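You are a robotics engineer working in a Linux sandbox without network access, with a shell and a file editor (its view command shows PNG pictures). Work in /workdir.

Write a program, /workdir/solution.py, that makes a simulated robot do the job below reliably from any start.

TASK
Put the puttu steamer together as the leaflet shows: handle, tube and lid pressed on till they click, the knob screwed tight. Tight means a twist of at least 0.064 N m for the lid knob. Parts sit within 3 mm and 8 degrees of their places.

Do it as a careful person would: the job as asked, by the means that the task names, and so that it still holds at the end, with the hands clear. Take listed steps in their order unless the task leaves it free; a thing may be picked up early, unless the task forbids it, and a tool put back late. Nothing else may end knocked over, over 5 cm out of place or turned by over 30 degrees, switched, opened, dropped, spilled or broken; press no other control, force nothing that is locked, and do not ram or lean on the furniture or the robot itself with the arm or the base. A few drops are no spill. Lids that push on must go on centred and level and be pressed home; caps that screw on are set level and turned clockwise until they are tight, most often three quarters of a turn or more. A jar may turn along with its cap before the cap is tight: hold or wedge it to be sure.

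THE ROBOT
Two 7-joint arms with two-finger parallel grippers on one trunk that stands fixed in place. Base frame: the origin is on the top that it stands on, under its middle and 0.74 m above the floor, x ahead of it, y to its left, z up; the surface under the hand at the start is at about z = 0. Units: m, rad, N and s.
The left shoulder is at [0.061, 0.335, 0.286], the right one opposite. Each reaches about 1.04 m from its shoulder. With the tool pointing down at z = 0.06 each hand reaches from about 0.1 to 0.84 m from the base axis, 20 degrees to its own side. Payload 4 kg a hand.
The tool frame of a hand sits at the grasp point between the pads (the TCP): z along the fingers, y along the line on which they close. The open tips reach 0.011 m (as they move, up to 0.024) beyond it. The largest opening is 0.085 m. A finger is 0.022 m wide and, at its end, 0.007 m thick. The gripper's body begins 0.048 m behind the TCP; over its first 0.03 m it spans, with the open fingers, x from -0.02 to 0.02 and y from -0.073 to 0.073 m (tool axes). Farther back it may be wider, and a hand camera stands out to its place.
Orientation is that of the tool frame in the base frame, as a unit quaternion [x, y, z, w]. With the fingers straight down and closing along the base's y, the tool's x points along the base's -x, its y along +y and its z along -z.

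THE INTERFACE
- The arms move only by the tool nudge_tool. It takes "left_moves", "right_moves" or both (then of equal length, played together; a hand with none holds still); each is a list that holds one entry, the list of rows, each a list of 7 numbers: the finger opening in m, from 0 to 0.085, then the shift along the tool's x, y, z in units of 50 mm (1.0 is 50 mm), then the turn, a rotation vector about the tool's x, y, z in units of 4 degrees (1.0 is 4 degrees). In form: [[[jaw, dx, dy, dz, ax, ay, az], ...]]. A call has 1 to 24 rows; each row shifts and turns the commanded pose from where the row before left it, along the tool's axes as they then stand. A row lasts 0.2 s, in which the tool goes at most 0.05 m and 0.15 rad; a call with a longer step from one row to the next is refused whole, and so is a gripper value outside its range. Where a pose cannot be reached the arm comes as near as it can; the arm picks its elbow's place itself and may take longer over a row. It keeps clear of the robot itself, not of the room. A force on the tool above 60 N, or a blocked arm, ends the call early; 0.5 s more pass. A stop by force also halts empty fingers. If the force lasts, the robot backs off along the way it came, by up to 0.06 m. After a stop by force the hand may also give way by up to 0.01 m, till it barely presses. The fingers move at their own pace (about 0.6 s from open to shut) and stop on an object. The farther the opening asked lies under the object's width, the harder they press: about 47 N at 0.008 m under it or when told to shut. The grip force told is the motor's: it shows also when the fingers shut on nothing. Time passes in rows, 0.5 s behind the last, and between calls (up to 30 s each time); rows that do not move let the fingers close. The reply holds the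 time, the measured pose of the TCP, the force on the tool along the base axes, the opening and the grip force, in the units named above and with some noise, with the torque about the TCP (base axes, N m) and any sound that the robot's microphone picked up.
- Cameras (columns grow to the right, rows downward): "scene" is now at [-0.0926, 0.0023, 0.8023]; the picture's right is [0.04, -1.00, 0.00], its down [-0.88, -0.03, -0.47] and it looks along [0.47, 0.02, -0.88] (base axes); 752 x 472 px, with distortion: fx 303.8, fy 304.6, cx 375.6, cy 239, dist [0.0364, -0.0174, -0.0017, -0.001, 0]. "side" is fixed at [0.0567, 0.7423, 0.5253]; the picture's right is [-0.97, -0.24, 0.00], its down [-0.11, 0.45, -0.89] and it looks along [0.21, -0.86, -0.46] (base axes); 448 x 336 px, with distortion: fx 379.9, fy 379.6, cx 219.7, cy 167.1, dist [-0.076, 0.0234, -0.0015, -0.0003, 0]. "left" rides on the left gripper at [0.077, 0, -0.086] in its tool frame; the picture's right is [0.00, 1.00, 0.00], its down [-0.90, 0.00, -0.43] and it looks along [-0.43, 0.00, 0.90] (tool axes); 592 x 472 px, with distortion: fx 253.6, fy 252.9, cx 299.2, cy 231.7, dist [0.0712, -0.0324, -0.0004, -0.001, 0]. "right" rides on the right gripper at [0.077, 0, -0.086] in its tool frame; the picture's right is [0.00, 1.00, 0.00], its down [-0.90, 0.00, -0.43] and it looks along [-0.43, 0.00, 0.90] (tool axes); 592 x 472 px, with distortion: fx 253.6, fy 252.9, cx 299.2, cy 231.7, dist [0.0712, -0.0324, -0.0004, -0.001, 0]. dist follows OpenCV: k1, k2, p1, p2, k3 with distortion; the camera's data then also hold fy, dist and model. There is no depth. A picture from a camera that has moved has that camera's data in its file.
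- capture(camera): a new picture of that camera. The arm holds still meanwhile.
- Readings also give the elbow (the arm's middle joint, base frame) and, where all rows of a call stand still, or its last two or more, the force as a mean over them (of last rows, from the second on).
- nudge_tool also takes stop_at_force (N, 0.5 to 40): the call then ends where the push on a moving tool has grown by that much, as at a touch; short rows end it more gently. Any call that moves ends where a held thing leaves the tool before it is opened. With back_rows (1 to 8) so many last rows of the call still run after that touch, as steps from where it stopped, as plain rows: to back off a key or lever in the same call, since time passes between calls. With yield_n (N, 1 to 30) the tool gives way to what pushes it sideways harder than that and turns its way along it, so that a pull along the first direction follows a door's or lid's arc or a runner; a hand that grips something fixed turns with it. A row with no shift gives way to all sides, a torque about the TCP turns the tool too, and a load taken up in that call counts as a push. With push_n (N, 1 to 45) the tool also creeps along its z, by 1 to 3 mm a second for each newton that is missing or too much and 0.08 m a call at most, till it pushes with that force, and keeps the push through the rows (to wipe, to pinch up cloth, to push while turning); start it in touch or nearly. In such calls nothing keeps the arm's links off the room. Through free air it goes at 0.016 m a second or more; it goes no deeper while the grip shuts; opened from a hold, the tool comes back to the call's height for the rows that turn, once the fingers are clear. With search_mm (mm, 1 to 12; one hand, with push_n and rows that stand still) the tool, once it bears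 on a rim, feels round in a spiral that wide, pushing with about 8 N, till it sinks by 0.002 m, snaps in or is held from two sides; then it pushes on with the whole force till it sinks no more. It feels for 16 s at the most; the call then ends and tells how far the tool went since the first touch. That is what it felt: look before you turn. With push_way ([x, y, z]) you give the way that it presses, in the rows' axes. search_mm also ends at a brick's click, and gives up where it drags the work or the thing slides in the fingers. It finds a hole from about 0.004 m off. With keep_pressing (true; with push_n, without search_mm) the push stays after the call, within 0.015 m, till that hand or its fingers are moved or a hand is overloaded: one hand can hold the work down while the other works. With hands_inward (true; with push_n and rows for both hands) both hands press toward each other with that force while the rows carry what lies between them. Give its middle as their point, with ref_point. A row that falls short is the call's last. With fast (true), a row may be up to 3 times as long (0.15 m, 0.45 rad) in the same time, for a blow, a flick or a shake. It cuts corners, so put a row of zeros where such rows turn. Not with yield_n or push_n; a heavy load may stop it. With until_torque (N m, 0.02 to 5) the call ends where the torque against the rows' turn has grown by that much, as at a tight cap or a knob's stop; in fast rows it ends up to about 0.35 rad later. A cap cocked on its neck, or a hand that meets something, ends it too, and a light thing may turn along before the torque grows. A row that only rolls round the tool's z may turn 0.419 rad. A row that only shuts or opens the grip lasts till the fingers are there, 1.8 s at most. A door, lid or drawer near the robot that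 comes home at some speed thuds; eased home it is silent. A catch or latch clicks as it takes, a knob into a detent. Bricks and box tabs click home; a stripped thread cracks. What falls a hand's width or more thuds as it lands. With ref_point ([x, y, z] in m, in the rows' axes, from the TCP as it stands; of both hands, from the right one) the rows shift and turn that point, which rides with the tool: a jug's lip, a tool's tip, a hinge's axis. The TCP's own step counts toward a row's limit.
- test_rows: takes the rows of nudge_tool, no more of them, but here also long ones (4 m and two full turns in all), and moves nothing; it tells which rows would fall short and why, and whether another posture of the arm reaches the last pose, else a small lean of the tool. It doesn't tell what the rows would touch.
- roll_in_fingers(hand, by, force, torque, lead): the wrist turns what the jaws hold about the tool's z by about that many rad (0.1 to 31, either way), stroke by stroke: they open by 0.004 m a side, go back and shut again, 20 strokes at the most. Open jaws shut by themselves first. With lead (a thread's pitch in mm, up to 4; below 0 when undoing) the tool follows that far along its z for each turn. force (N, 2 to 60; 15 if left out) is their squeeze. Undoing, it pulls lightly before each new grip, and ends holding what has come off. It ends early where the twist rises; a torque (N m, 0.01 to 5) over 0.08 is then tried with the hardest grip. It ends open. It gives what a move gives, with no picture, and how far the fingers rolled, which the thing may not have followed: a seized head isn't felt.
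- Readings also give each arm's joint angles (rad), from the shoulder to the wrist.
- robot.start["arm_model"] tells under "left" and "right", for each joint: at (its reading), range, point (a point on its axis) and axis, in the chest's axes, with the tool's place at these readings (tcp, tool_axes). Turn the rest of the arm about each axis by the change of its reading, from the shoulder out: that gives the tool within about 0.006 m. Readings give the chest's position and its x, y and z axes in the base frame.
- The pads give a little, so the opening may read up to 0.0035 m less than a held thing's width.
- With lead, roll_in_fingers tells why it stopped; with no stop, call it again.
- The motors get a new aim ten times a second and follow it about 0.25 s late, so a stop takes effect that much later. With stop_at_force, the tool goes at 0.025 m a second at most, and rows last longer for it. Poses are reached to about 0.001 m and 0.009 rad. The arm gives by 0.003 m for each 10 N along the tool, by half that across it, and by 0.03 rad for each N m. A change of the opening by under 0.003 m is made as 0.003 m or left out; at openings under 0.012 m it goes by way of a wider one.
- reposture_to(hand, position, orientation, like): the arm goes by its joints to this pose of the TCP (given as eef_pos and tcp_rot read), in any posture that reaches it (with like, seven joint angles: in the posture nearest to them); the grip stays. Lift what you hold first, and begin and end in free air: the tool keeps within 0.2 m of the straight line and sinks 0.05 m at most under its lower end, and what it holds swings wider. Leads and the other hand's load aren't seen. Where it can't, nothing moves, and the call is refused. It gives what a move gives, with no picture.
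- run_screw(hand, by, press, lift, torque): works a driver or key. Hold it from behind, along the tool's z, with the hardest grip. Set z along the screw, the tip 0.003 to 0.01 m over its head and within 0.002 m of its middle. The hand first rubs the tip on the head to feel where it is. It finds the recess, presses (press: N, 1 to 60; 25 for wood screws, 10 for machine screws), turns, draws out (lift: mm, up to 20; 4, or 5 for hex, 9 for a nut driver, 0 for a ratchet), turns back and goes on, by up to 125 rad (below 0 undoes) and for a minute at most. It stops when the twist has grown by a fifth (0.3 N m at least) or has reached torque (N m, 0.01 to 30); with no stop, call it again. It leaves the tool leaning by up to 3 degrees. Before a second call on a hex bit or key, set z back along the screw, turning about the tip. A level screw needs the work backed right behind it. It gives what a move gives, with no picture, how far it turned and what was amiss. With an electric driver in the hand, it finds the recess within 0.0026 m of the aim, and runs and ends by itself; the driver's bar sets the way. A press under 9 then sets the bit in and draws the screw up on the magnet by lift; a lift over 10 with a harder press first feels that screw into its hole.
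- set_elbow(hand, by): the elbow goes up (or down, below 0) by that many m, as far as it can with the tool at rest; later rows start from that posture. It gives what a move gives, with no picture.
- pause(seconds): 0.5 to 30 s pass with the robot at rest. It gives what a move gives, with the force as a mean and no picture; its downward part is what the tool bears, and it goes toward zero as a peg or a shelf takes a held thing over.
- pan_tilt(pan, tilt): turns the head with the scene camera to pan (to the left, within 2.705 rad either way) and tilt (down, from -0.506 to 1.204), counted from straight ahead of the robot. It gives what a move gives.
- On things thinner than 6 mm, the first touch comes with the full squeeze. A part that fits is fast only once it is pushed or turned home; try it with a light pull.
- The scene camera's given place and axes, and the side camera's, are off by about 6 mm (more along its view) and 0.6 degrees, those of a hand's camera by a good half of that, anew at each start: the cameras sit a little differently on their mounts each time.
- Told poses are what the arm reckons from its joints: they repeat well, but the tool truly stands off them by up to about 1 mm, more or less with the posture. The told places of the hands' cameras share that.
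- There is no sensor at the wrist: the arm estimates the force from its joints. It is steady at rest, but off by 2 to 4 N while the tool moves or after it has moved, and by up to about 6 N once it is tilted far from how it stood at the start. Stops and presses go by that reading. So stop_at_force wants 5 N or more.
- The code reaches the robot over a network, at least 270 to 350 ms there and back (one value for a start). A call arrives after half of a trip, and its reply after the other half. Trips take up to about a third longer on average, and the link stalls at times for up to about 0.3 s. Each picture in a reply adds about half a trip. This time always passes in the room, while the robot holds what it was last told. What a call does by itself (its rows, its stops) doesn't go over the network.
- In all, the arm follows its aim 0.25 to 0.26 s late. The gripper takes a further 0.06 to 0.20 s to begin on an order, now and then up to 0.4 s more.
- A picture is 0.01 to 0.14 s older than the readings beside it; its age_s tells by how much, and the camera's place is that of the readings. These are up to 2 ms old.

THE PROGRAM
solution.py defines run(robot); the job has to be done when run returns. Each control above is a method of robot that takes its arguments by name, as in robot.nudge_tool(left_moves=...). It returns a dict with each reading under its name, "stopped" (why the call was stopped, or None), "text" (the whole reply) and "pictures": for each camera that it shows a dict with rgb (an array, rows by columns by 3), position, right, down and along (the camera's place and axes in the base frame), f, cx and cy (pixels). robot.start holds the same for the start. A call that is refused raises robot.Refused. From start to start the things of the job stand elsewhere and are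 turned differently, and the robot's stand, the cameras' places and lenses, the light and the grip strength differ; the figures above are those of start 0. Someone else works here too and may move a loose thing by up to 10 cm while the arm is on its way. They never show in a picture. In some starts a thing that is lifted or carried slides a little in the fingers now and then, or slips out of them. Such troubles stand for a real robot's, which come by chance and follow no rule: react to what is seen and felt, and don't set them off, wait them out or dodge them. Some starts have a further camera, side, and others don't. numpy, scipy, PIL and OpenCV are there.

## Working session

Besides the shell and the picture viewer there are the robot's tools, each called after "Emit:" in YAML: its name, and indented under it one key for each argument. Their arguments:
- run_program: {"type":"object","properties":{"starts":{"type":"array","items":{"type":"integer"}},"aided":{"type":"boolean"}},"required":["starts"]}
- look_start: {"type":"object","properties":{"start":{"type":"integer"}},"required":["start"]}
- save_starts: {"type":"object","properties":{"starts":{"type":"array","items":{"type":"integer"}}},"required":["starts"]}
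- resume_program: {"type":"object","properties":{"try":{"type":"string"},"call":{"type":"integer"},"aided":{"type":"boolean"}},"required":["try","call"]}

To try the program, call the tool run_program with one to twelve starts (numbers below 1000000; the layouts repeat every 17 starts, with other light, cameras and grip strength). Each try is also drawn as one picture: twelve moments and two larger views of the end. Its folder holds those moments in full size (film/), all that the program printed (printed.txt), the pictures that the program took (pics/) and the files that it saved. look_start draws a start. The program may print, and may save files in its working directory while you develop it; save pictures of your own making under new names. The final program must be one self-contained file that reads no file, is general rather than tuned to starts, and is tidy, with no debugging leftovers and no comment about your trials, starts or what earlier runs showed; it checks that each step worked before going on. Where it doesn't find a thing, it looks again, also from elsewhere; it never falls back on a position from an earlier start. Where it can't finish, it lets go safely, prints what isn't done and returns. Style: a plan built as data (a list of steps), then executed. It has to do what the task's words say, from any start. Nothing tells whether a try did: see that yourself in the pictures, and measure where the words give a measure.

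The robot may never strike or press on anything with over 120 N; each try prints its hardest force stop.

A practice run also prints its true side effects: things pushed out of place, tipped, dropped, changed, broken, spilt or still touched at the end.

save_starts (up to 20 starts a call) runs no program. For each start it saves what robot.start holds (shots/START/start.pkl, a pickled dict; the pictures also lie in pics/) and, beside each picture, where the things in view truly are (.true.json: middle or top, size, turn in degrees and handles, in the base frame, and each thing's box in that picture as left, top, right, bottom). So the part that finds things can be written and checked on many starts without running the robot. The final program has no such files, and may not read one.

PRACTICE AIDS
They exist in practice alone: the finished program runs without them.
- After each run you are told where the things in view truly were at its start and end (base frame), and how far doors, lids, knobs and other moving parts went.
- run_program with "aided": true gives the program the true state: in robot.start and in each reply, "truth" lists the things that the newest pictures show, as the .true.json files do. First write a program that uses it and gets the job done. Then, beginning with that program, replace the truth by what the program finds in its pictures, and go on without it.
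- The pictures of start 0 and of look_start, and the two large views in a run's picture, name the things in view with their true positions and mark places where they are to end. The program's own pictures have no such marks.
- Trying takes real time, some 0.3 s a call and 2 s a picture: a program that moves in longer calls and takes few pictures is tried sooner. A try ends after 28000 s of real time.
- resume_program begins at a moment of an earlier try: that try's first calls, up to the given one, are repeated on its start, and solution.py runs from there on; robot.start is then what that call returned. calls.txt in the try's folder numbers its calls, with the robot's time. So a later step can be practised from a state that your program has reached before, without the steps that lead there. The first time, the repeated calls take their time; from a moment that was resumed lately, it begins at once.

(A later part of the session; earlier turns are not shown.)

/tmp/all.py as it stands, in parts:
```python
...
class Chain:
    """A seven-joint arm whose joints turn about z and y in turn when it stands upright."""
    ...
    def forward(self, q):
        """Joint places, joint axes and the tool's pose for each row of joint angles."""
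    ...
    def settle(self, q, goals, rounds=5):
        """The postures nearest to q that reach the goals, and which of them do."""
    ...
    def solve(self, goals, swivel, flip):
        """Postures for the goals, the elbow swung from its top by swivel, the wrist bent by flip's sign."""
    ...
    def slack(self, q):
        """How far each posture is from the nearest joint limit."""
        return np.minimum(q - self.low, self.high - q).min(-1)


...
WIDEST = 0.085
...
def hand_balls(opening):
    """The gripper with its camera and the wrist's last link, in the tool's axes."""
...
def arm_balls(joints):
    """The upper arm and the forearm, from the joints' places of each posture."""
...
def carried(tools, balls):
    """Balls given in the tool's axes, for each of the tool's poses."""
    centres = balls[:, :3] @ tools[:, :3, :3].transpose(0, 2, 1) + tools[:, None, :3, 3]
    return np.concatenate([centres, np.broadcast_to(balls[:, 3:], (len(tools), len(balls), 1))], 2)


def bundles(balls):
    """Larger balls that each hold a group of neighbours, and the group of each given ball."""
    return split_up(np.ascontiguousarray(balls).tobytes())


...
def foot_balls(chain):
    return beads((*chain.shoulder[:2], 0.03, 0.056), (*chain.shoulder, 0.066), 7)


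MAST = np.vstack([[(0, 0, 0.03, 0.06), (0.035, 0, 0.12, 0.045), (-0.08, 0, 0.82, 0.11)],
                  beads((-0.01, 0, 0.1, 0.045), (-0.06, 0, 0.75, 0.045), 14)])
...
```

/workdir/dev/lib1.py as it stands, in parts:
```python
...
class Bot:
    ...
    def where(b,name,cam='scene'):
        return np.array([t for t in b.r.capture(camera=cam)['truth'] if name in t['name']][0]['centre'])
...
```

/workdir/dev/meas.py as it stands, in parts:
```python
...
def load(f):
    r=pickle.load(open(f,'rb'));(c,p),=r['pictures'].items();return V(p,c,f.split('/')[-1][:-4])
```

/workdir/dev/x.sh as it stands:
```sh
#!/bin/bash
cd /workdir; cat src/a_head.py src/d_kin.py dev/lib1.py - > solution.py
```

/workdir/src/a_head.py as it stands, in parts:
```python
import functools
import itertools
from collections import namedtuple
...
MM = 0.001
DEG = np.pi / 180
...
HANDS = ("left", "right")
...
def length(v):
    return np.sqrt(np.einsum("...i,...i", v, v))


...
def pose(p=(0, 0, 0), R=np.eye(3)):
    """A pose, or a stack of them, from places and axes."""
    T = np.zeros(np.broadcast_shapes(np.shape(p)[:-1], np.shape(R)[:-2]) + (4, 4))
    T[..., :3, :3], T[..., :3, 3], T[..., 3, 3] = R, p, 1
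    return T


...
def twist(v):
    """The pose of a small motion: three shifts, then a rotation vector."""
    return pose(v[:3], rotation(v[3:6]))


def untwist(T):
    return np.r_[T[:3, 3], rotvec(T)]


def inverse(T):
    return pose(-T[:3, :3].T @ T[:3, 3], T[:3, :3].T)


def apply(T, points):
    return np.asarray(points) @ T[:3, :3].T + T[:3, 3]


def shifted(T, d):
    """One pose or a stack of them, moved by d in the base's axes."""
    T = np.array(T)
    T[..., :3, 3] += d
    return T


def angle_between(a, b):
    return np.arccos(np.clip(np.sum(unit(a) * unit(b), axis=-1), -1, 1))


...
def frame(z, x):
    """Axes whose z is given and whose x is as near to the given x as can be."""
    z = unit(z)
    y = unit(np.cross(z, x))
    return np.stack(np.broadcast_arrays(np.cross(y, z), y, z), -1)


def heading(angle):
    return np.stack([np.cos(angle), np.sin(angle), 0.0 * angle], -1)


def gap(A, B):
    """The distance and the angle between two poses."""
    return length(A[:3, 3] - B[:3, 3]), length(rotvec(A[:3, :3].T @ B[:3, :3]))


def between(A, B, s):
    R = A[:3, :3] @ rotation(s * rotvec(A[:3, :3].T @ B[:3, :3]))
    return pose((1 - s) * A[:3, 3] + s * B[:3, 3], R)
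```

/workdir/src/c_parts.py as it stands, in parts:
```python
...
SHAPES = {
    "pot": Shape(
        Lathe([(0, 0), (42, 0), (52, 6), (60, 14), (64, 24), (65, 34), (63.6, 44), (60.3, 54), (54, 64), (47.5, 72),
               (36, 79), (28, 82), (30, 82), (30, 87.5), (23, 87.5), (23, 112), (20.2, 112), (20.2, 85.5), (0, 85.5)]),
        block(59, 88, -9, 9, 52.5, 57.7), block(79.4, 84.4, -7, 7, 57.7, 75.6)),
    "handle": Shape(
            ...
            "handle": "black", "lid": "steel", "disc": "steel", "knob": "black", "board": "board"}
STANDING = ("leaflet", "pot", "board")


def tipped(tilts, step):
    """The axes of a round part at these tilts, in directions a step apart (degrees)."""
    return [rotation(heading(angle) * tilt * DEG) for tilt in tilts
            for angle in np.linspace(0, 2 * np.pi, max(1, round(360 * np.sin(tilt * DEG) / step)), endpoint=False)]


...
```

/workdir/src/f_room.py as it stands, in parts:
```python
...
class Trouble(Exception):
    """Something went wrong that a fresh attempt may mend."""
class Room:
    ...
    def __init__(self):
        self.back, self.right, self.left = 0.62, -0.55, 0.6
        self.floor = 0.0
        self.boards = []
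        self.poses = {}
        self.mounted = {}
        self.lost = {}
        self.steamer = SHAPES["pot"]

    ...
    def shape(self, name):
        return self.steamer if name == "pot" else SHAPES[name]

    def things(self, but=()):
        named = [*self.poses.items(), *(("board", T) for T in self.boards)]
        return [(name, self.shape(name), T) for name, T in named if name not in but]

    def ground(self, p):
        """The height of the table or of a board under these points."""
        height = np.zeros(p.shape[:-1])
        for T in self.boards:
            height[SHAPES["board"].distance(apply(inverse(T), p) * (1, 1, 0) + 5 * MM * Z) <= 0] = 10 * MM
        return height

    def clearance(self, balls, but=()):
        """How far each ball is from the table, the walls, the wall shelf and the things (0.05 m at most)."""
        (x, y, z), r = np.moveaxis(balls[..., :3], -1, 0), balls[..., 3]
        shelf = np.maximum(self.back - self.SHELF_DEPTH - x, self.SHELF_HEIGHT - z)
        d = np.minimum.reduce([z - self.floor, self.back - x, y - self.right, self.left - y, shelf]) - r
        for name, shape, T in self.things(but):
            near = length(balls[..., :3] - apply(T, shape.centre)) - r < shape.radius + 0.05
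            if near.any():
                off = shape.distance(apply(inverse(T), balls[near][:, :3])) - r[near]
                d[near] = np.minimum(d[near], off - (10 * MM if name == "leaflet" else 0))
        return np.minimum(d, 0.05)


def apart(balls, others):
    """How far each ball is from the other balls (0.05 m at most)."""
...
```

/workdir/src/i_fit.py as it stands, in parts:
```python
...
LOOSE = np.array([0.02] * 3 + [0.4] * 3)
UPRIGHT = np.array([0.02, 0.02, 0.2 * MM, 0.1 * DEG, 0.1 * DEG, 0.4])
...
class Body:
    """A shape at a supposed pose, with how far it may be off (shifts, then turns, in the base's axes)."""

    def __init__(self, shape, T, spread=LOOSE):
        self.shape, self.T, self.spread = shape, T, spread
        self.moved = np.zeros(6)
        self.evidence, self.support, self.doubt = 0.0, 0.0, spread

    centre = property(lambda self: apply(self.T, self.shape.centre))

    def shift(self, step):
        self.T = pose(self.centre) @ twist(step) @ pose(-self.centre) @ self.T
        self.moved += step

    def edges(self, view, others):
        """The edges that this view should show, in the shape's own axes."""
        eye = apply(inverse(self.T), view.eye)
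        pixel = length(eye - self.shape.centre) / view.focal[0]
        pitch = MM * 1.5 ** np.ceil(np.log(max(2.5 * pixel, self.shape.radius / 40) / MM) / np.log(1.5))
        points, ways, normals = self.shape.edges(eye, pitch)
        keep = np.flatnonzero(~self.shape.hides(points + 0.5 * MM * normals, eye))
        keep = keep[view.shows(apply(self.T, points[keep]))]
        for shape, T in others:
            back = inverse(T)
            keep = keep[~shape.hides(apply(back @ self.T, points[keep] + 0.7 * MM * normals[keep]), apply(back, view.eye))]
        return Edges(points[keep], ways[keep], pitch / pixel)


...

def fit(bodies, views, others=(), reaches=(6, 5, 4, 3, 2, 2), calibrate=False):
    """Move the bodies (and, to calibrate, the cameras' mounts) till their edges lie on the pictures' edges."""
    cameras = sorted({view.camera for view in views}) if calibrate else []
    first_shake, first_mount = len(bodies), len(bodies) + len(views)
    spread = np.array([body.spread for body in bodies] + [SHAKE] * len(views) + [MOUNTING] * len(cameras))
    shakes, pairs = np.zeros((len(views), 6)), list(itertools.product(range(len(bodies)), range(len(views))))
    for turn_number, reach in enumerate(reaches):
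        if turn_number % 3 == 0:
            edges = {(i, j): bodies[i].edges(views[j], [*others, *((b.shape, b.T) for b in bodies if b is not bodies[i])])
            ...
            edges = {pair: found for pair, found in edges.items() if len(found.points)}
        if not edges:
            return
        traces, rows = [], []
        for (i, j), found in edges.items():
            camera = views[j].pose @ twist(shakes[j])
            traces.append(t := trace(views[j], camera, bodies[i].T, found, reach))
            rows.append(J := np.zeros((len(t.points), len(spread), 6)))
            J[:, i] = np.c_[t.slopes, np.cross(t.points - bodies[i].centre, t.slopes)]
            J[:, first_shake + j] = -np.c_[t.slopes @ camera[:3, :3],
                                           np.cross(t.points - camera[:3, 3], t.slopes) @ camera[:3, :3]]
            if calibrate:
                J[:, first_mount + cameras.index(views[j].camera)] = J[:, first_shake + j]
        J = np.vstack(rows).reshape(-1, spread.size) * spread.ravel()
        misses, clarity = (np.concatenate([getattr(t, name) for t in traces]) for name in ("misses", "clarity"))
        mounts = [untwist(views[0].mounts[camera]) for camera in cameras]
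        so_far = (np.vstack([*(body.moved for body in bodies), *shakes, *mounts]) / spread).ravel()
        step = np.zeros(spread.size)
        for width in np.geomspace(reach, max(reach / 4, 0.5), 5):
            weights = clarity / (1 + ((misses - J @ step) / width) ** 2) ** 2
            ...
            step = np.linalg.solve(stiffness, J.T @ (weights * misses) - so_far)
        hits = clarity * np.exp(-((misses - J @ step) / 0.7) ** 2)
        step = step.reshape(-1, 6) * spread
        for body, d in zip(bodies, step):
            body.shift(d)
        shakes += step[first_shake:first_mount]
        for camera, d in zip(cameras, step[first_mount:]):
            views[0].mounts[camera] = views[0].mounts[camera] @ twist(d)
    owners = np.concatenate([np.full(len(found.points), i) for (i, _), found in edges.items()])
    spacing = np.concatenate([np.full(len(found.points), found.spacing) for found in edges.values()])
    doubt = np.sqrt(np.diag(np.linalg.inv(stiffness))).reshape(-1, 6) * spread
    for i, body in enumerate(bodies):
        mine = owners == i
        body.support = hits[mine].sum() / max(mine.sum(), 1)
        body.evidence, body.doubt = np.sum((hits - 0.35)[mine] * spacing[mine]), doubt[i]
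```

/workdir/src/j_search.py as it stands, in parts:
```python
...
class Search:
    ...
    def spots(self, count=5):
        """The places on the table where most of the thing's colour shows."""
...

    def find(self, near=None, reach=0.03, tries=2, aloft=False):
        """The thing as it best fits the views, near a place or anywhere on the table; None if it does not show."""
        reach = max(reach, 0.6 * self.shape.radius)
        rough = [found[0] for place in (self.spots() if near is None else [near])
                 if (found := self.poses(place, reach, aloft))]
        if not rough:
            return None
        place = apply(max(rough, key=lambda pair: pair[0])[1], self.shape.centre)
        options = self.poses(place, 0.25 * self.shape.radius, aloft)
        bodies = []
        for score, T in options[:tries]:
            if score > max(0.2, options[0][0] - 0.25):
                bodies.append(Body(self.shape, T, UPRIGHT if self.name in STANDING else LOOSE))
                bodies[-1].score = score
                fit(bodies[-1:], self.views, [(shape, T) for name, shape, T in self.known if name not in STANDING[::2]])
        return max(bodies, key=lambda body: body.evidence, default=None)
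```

```bash
cd /workdir; python - <<'EOF'
def sub(f,a,b):
    s=open(f).read();assert s.count(a)==1,(f,a,s.count(a));open(f,'w').write(s.replace(a,b))
sub('src/a_head.py','''import functools
''','''import contextlib
import functools
''')
sub('src/a_head.py','''    """One pose or a stack of them, moved by d in the base's axes."""
    T = np.array(T)
    T[..., :3, 3] += d
    return T
''','''    """One pose or a stack of them, moved by d in the base's axes."""
    return pose(T[..., :3, 3] + d, T[..., :3, :3])


def backed(T, distance):
    """One pose or a stack of them, moved back along its own z."""
    return T @ pose(-distance * Z)
''')
sub('src/f_room.py','''        self.floor = 0.0
''','')
sub('src/f_room.py','''    def clearance(self, balls, but=()):''','''    def clearance(self, balls, but=(), floor=0.0):''')
sub('src/f_room.py','z - self.floor','z - floor')
sub('src/f_room.py','''    def ground(self, p):
        """The height of the table or of a board under these points."""
        height = np.zeros(p.shape[:-1])
        for T in self.boards:
            height[SHAPES["board"].distance(apply(inverse(T), p) * (1, 1, 0) + 5 * MM * Z) <= 0] = 10 * MM
        return height
''','''    def centre(self, name):
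        return apply(self.poses[name], self.shape(name).centre)

    def seat(self, name, height):
        """The pose of a part on the line along which it goes on, at a height over the table."""
        return self.poses["pot"] @ pose((SEATS[name].out, 0, height))
''')
sub('src/f_room.py','''        self.lost = {}
''','''        self.held = set()
''')
open('src/c_parts.py','a').write('''
# Where each part goes: how far out from the pot's axis, and the height of its foot where it begins to engage,
# where it can be let go and where it is home.
Seat = namedtuple("Seat", "out entry loose home")
SEATS = {name: Seat(*np.array(sizes) * MM) for name, sizes in {
    "handle": (82, 75.6, 61.5, 58), "ring": (0, 112, 109.5, 87.5), "disc": (0, 112, 105.3, 105.3),
    "tube": (0, 114.3, 98, 97), "sleeve": (0, 237, 139.5, 139.5), "lid": (0, 237, 228.3, 227),
    "knob": (0, 248, 243.5, 239.5)}.items()}

# Where the pads may meet a thing: the point between them, its width there, the opening to come with, how far the
# tips go past the point, the fingers' leans from straight down (degrees, the most wanted first) and a cost.
Pinch = namedtuple("Pinch", "point width opening bite leans cost closing way", defaults=(0, Y, -Z))
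PINCHES = {
    "handle": [Pinch((0, 0, 15), 26, 46, 6, (0, 20, -20, 45, -45, 135, 180, 225)),
               Pinch((55, 0, 8), 21, 44, 4, (0, 45, -45, 135, 180, 225), 2),
               Pinch((55, 0, 8), 16, 40, 5, (0, 30, -30, 150, 180, 210), 2, Z, Y)],
    "ring": [Pinch((0, 26.1, 5), 7, 25, 2.7, (0,))],
    "disc": [Pinch((0, 0, 19), 12, 32, 6, (0, 20, 45, 70, 90)), Pinch((0, 0, 3), 37, 60, 3, (180, 160, 135), 2),
             Pinch((0, 0, 8), 44.6, 66, 4, (0, 30, 60, 90, 120, 150, 180), 3)],
    "tube": [Pinch((0, 0, 100), 52, 85, 12, (60, 75, 45, 90, 120)), Pinch((0, 0, 130), 52, 80, 10, (0, 25)),
             Pinch((0, 0, 72), 52, 85, 12, (75, 60, 90, 120), 1), Pinch((0, 0, 14), 52, 80, 10, (180, 135, 90), 2)],
    "sleeve": [Pinch((0, 0, 50), 60, 82, 8, (0, 25)), Pinch((0, 0, 36), 60, 85, 9, (45, 65, 90, 120), 1)],
    "lid": [Pinch((0, 0, 7), 58.8, 82, 4, (0, 180)), Pinch((0, 0, 7), 58.8, 82, 6, (45, 90, 135), 2)],
    "knob": [Pinch((0, 0, 16), 26, 46, 4.5, (0, 25, 45, 65)), Pinch((0, 0, 5), 15.4, 38, 2.5, (180, 160, 135), 2),
             Pinch((0, 0, 15), 26, 46, 4, (90, 135, 180), 3)],
    "neck": [Pinch((0, 0, 102), 46, 70, 6, (25, 40, 55))],
    "stack": [Pinch((0, 0, 119), 52, 80, 10, (70, 80)), Pinch((0, 0, 212), 52, 80, 10, (90, 80), 1)],
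}

# How the fingertips press a part home: their opening and the height of its top over its foot.
Press = namedtuple("Press", "opening top")
PRESSES = {"handle": Press(0, 22 * MM), "ring": Press(49 * MM, 8.5 * MM), "tube": Press(42 * MM, 140 * MM),
           "lid": Press(30 * MM, 12 * MM)}
''')

# fit: priors in given axes, support per view
sub('src/i_fit.py','''    """A shape at a supposed pose, with how far it may be off (shifts, then turns, in the base's axes)."""

    def __init__(self, shape, T, spread=LOOSE):
        self.shape, self.T, self.spread = shape, T, spread
        self.moved = np.zeros(6)
        self.evidence, self.support, self.doubt = 0.0, 0.0, spread

    centre = property(lambda self: apply(self.T, self.shape.centre))

    def shift(self, step):
        self.T = pose(self.centre) @ twist(step) @ pose(-self.centre) @ self.T
''','''    """A shape at a supposed pose, with how far it may be off (shifts, then turns, along the given axes)."""

    def __init__(self, shape, T, spread=LOOSE, axes=np.eye(3)):
        self.shape, self.T, self.spread, self.axes = shape, T, spread, axes
        self.moved = np.zeros(6)
        self.evidence, self.support, self.weakest, self.likeness = 0.0, 0.0, 0.0, 1.0

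    centre = property(lambda self: apply(self.T, self.shape.centre))
    plain = property(lambda self: self.support > 0.3 and self.weakest > 0.18 and self.likeness > 0.25)

    def shift(self, step):
        middle = pose(self.centre, self.axes)
        self.T = middle @ twist(step) @ inverse(middle) @ self.T
''')
sub('src/i_fit.py','''            J[:, i] = np.c_[t.slopes, np.cross(t.points - bodies[i].centre, t.slopes)]
            J[:, first_shake + j] = -np.c_[t.slopes @ camera[:3, :3],
                                           np.cross(t.points - camera[:3, 3], t.slopes) @ camera[:3, :3]]
''','''            J[:, i] = leverage(t, bodies[i].centre, bodies[i].axes)
            J[:, first_shake + j] = -leverage(t, camera[:3, 3], camera[:3, :3])
''')
sub('src/i_fit.py','''def fit(bodies''','''def leverage(t, centre, axes):
    """How far the traced points cross their edges for shifts along these axes and turns about the centre."""
    return np.c_[t.slopes @ axes, np.cross(t.points - centre, t.slopes) @ axes]


def fit(bodies''')
s=open('src/i_fit.py').read()
s=s[:s.index('    owners = np.concatenate')]+'''    hits = dict(zip(edges, np.split(hits, np.cumsum([len(t.points) for t in traces]))))
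    for i, body in enumerate(bodies):
        mine = [(hits[i, j], edges[i, j].spacing) for j in range(len(views)) if (i, j) in edges]
        body.support = sum(h.sum() for h, _ in mine) / max(sum(len(h) for h, _ in mine), 20)
        body.weakest = min((h.mean() for h, _ in mine if len(h) > 25), default=body.support)
        body.evidence = sum((h - 0.3).sum() * spacing for h, spacing in mine)


def best_fit(bodies, views, others=()):
    """Of several guesses at one thing, the one that ends up fitting best."""
    for body in bodies:
        fit([body], views, others)
    return max(bodies, key=lambda body: body.evidence, default=None)
'''
s=s.replace('''SHAKE = ''','''GRIPPED = np.array([4 * MM, MM, 4 * MM, 0.5 * DEG, 8 * DEG, DEG])
SHAKE = ''',1)
open('src/i_fit.py','w').write(s)

s=open('src/j_search.py').read()
s=s[:s.index('    def find(self')]+'''    def find(self, near=None, reach=0.03, aloft=False):
        """The thing as it best fits the views, near a place or anywhere on the table; None if it does not show."""
        reach = max(reach, 0.6 * self.shape.radius)
        rough = [found[0] for place in (self.spots() if near is None else [near])
                 if (found := self.poses(place, reach, aloft))]
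        if not rough:
            return None
        place = apply(max(rough, key=lambda pair: pair[0])[1], self.shape.centre)
        options, guesses = self.poses(place, 0.25 * self.shape.radius, aloft), []
        for score, T in options:
            if len(guesses) < 4 and score > max(0.15, options[0][0] - 0.2) and all(
                    swerve(self.name, T, guess.T) > 30 * DEG for guess in guesses):
                guesses.append(Body(self.shape, T, UPRIGHT if self.name in STANDING else LOOSE))
                guesses[-1].likeness = score
        return best_fit(guesses, self.views, self.room.solids(but=(self.name,)))
'''
open('src/j_search.py','w').write(s)
sub('src/c_parts.py','''def tipped(''','''def swerve(name, A, B):
    """By how much two poses of a thing differ in their turn; a round part's turn about its own axis is none."""
    return angle_between(A[:3, 2], B[:3, 2]) if name in ROUND else gap(A, B)[1]


def tipped(''')
sub('src/c_parts.py','''STANDING = ("leaflet", "pot", "board")
''','''STANDING = ("leaflet", "pot", "board")
ROUND = ("ring", "disc", "tube", "sleeve", "lid", "knob")
''')
sub('src/f_room.py','''    def centre(self, name):''','''    def solids(self, but=()):
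        """The shapes and poses of the things that may hide a part."""
        return [(shape, T) for _, shape, T in self.things((*but, "board", "leaflet"))]

    def centre(self, name):''')
sub('src/f_room.py','''        self.held = set()
''','')
EOF
cat > src/g_arm.py <<'EOF'


# ---------------------------------------------------------------- moving the arms

class Dropped(Trouble):
    """The held part left the fingers."""


ROOMY = 0.02
HEADROOM = 0.05

Load = namedtuple("Load", "name place grasp")
Reach = namedtuple("Reach", "cost q")
Option = namedtuple("Option", "cost arm grasp q stages")


class Arm:
    """One arm: its readings, what it holds, and moves that keep clear of the room and the other arm."""

    SWIVELS = (0.0, 0.35, -0.35, 0.7, -0.7, 1.1, -1.1)

    def __init__(self, rig, hand):
        self.rig, self.room, self.hand = rig, rig.room, hand
        start = rig.robot.start
        self.chain = Chain(start["arm_model"][hand], pose(start["chest position"], np.array(start["chest axes"]).T))
        self.side = np.sign(self.chain.shoulder[1])
        self.jaw, self.load, self.claim = WIDEST, None, None
        rest = pose((0.30, self.side * 0.37, 0.33), frame(-Z, heading(self.side * 30 * DEG)))
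        self.rest = self.chain.solve(rest[None], np.zeros(1), np.ones(1))[0][0]

    other = property(lambda self: next(a for a in self.rig.arms if a is not self))
    q = property(lambda self: np.array(self.reading("joint angles")))
    tool = property(lambda self: pose(self.reading("eef_pos"), Rotation.from_quat(self.reading("tcp_rot")).as_matrix()))
    width = property(lambda self: self.reading("gripper_width"))
    held = property(lambda self: self.tool @ self.load.place)

    def reading(self, name):
        return self.rig.readings[f"{self.hand}_{name}"]

    def bulk(self, loaded=True):
        """The hand's balls in the tool's axes, with what it holds."""
        balls = hand_balls(round(self.width, 3))
        if self.load is None or not loaded:
            return balls
        skin = apply(self.load.place, SHAPES[self.load.name].skin(12 * MM))
        return np.vstack([balls, np.c_[skin, np.full(len(skin), 2 * MM)]])

    def balls(self, q=None, bulk=None):
        """All of the arm's balls in the base's axes, as it stands or in another posture."""
        joints, _, tools = self.chain.forward((self.q if q is None else q)[None])
        hand = carried(self.tool[None] if q is None else tools, self.bulk() if bulk is None else bulk)
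        return np.vstack([arm_balls(joints)[0], hand[0]])

    def sweep(self, q, stages, bulk):
        """The balls that the arm takes up as it goes on from a posture through these poses."""
        postures = itertools.accumulate(stages, lambda q, T: self.chain.settle(q[None], T[None])[0][0], initial=q)
        return np.vstack([self.balls(q, bulk) for q in postures])

    def obstacles(self, as_it_stands=False):
        """The rest of the robot; the other arm is taken to be at rest unless it has claimed a space."""
        other = self.other
        taken = other.balls() if as_it_stands else other.balls(other.rest) if other.claim is None else other.claim
        return np.vstack([self.rig.fixed, taken])

    def clearance(self, balls, obstacles, but=(), floor=HEADROOM):
        return np.minimum(self.room.clearance(balls, but, floor), apart(balls, obstacles))

    def link_room(self, joints, tools, obstacles):
        """The clearance of the upper arm and the forearm, also from the hand."""
        links = arm_balls(joints)
        palm = tools[:, None, :3, 3] - tools[:, None, :3, 2] * np.array([0.02, 0.09, 0.16])[:, None]
        fold = (length(palm[:, :, None] - links[:, None, :6, :3]) - 0.15).min((1, 2))
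        return np.minimum(self.clearance(links[:, 2:], obstacles, floor=0).min(1), fold)

    def hand_room(self, tools, bulk, obstacles, but=(), floor=HEADROOM):
        """The clearance of the hand's bulk at each pose, told up to a little over what counts as roomy."""
        hulls, groups = bundles(bulk)
        near = (self.clearance(carried(tools, hulls), obstacles, but, floor) < 1.5 * ROOMY)[:, groups]
        clear = np.full(near.shape, 1.5 * ROOMY)
        if near.any():
            clear[near] = self.clearance(carried(tools, bulk)[near], obstacles, but, floor)
        return np.minimum(clear.min(1), 1.5 * ROOMY)

    def raised(self, tools, bulk, obstacles):
        """Each pose lifted into free air, or as near to that as it gets."""
        rises = shifted(tools[:, None], np.arange(0, 0.16, 0.02)[:, None] * Z)
        room = self.hand_room(rises.reshape(-1, 4, 4), bulk, obstacles).reshape(rises.shape[:2])
        return rises[np.arange(len(tools)), np.minimum(room, ROOMY).round(3).argmax(1)]

    def reach(self, goals, also=(), obstacles=None, since=None):
        """For each goal the cheapest posture that can go on through the poses in also, and its cost."""
        obstacles = self.obstacles() if obstacles is None else obstacles
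        choices = np.array(list(itertools.product(range(len(goals)), self.SWIVELS, (1, -1)))).reshape(-1, 3)
        index = choices[:, 0].astype(int)
        q, ok = self.chain.solve(goals[index], choices[:, 1], choices[:, 2])
        worst = np.full(len(q), np.inf)
        going = q.copy()
        for stage in (goals, *also):
            live = np.flatnonzero(ok)
            going[live], there = self.chain.settle(going[live], stage[index[live]], 0 if stage is goals else 5)
            joints, _, tools = self.chain.forward(going[live])
            margin = np.minimum((self.chain.slack(going[live]) - 0.06) / 0.25,
                                (self.link_room(joints, tools, obstacles) - ROOMY) / 0.03)
            ok[live] = there & (margin > 0) & (abs(going[live, 5]) > 0.15)
            worst[live] = np.minimum(worst[live], margin)
        way = abs(q - (self.q if since is None else since))
        cramped = np.clip(0.25 - self.chain.forward(q)[0][:, 5, 0], 0, None) + 0.1 * np.clip(abs(q[:, 4]) - 1.6, 0, None)
        cost = (0.5 * way.max(1) + 0.1 * way.sum(1) + 0.8 * choices[:, 1] ** 2 + 8 * cramped
                + 2 * np.clip(1 - worst, 0, 1))
        cost = np.where(ok, cost, np.inf).reshape(len(goals), 2 * len(self.SWIVELS))
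        return Reach(cost.min(1), q[cost.argmin(1) + cost.shape[1] * np.arange(len(goals))])

    def options(self, grasp, tools, lift, but=(), leaving=False, since=None):
        """The ways to come to one of these poses with open fingers and rise from it, or the reverse; best first."""
        obstacles, opened = self.obstacles(), hand_balls(grasp.opening)
        for bulk, back in ((opened, 0), (hand_balls(grasp.width), 0), (opened, 0.015), (opened, 0.035)):
            tools = tools[self.hand_room(backed(tools, back), bulk, obstacles, but, 0) > 0.8 * MM]
        if not len(tools):
            return []
        narrow = np.clip(1 - self.hand_room(tools, opened, obstacles, (*but, "board"), -1) / 0.015, 0, 1)
        before = backed(tools, 0.05)
        stages = [self.raised(before, opened, obstacles), before, tools, shifted(tools, lift * Z)][::-1 if leaving else 1]
        reach = self.reach(stages[0], stages[1:], obstacles, since)
        cost = grasp.cost + reach.cost + 4 * narrow
        return [Option(cost[k], self, grasp, reach.q[k], [stage[k] for stage in stages])
                for k in np.argsort(cost) if np.isfinite(cost[k])]

    def route(self, goal):
        """Postures that lead from here to the goal through free air, or None."""
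        bulk, obstacles = self.bulk(), self.obstacles(True)

        def room(q):
            joints, _, tools = self.chain.forward(q)
            return np.minimum(self.link_room(joints, tools, obstacles), self.hand_room(tools, bulk, obstacles))

        ends = np.array([self.q, goal])
        at_ends = room(ends)
        if at_ends[1] < 0:
            return None

        def free(a, b):
            q = np.linspace(a, b, 2 + int(abs(b - a) @ (25, 25, 20, 20, 15, 15, 5)))
            needed = np.clip(at_ends - 2 * MM + 0.05 * abs(q[:, None] - ends).max(2), None, ROOMY).min(1)
            return (room(q[::4]) > needed[::4]).all() and (room(q) > needed).all()

        tools = self.chain.forward(ends)[2]
        hints = [self.chain.settle(ends, shifted(tools, lift * Z))[0] for lift in (0.06, 0.14, 0.24)]
        return connect(*ends, free, hints, (self.chain.low + 0.08, self.chain.high - 0.08), self.rig.dice)

    def travel(self, goal, onward=()):
        """Go by the joints to a posture, if there is a way; the other arm makes room, also for the onward poses."""
        other = self.other
        if other.claim is None and apart(self.sweep(goal, onward, self.bulk()), other.balls()).min() < 0.05:
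            other.park()
        return self.follow(self.route(goal)) or (other.claim is None and other.park() and self.follow(self.route(goal)))

    def park(self):
        """Go to rest at the side; tells whether the arm moved."""
        return abs(self.q - self.rest).max() > 0.05 and self.follow(self.route(self.rest))

    def follow(self, route):
        for a, b in itertools.pairwise(route or ()):
            for q in np.linspace(a, b, 2 + int(abs(b - a).max() / 0.9))[1:]:
                self.swing_to(q)
        return route is not None

    def swing_to(self, q, splits=2):
        T = self.chain.forward(q[None])[2][0]
        try:
            self.call("reposture_to", hand=self.hand, position=T[:3, 3].tolist(), like=q.tolist(),
                      orientation=Rotation.from_matrix(T[:3, :3]).as_quat().tolist())
        except self.rig.robot.Refused as refusal:
            if not splits:
                raise Trouble(f"the {self.hand} arm refuses a move: {refusal}")
            self.swing_to((self.q + q) / 2, splits - 1)
            self.swing_to(q, splits - 1)

    def move(self, goal, step=0.02, still=0, **options):
        """Take the tool straight to a pose; tells whether a touch ended the move."""
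        start = self.tool
        distance, angle = gap(start, goal)
        count = int(max(1, np.ceil(distance / step), np.ceil(angle / 0.1)))
        poses = [between(start, goal, k / count) for k in range(count + 1)]
        steps = [untwist(inverse(a) @ b) for a, b in itertools.pairwise(poses)] + [np.zeros(6)] * still
        rows = [[float(self.jaw), *(v[:3] / 0.05).tolist(), *(v[3:] / (4 * DEG)).tolist()] for v in steps]
        return any(self.call("nudge_tool", **{f"{self.hand}_moves": [rows[k:k + 24]]}, **options)
                   for k in range(0, len(rows), 24))

    def place(self, goal):
        """Take the tool to a pose in free air as exactly as the arm can."""
        for _ in range(3):
            distance, angle = gap(self.tool, goal)
            if distance < 0.4 * MM and angle < 0.3 * DEG:
                return
            self.move(goal, 0.01, still=1)

    def feel(self, goal, step=MM, force=6):
        """Move gently to a pose; tells whether a touch came first."""
        return self.move(goal, step, stop_at_force=force)

    def push(self, force, **options):
        """Press straight down."""
        self.move(self.tool, still=3, push_n=force, push_way=(-self.tool[2, :3]).tolist(), **options)

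    def ease(self):
        """Take back what the arm gives under a downward push."""
        if self.reading("ft_force")[2] > 6:
            self.move(shifted(self.tool, 0.25 * MM * self.reading("ft_force")[2] * Z))

    def grip(self, opening):
        self.jaw = opening
        self.move(self.tool)

    def release(self, opening):
        self.ease()
        self.load = None
        self.grip(opening)

    def withdraw(self):
        """Leave a tight spot: an empty hand backs away along its fingers, then the hand rises into free air."""
        obstacles, self.claim = self.obstacles(True), None
        if self.load is None and self.hand_room(self.tool[None], self.bulk(), obstacles)[0] < ROOMY / 2:
            self.move(backed(self.tool, 0.05))
        for _ in range(2):
            free = self.raised(self.tool[None], self.bulk(), obstacles)[0]
            if gap(self.tool, free)[0] > MM:
                self.move(free)

    def call(self, control, **arguments):
        """Run a control; tells whether it ended at a touch, and raises where it ended badly."""
        reply = self.rig.call(control, **arguments)
        stopped = reply["stopped"] or ""
        if self.load and ("left the tool" in stopped or self.width < 0.4 * self.load.grasp.width):
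            name, self.load = self.load.name, None
            raise Dropped(f"the {name} left the fingers")
        faults = [key for key in reply if "out of reach" in key or "leant on" in key]
        touched = "changed by as much" in stopped
        if faults or (stopped and not touched and "left the tool" not in stopped):
            raise Trouble(f"the {self.hand} arm stopped: {stopped or faults[0]}")
        return touched


def connect(start, goal, free, hints, limits, dice):
    """A free way between two postures: straight, by a pair of hinted postures, or where two random trees meet."""
    def shortened(way):
        if len(way) < 3:
            return way
        return way[:1] + shortened(way[next(k for k in range(len(way) - 1, 0, -1) if k == 1 or free(way[0], way[k])):])

    for way in ([start, goal], *([start, *np.clip(pair, *limits), goal] for pair in hints)):
        if all(free(a, b) for a, b in itertools.pairwise(way)):
            return shortened(way)
    trees = [[[start]], [[goal]]]
    for k in range(300):
        mine, theirs = trees[k % 2], trees[1 - k % 2]
        aim = np.clip(start + dice.random() * (goal - start) + dice.normal(0, 0.3 + k / 300, 7), *limits)
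        branch = min(mine, key=lambda way: length(way[-1] - aim))
        tip = branch[-1] + (aim - branch[-1]) * min(1, dice.uniform(0.15, 0.9) / length(aim - branch[-1]))
        if not free(branch[-1], tip):
            continue
        mine.append(branch + [tip])
        meet = min(theirs, key=lambda way: length(way[-1] - tip))
        if free(tip, meet[-1]):
            return shortened((mine[-1] + meet[::-1])[::1 if k % 2 == 0 else -1])
    return None


class Rig:
    """The robot's two arms, its newest readings and the sounds that it has heard."""

    def __init__(self, robot, room):
        self.robot, self.room = robot, room
        self.readings, self.sounds = dict(robot.start), []
        self.dice = np.random.default_rng(0)
        self.arms = [Arm(self, hand) for hand in HANDS]
        self.fixed = np.vstack([MAST, *(foot_balls(arm.chain) for arm in self.arms)])

    def call(self, control, **arguments):
        reply = getattr(self.robot, control)(**arguments)
        self.readings.update(reply)
        if reply.get("heard"):
            self.sounds.append(str(reply["heard"]))
        return reply
EOF
cat runs/021_start0/calls.txt | tail -8 | cut -c1-200; grep -h "heard" runs/0*/printed.txt | grep -o "'heard': '[^']*'" | sort | uniq -c
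```

```text
107 355.9 s roll_in_fingers
108 356.2 s capture
109 380.3 s roll_in_fingers
110 380.7 s capture
111 405.5 s roll_in_fingers
112 405.8 s capture
113 423.7 s roll_in_fingers
114 424.0 s capture
      4 'heard': 'snap'
```

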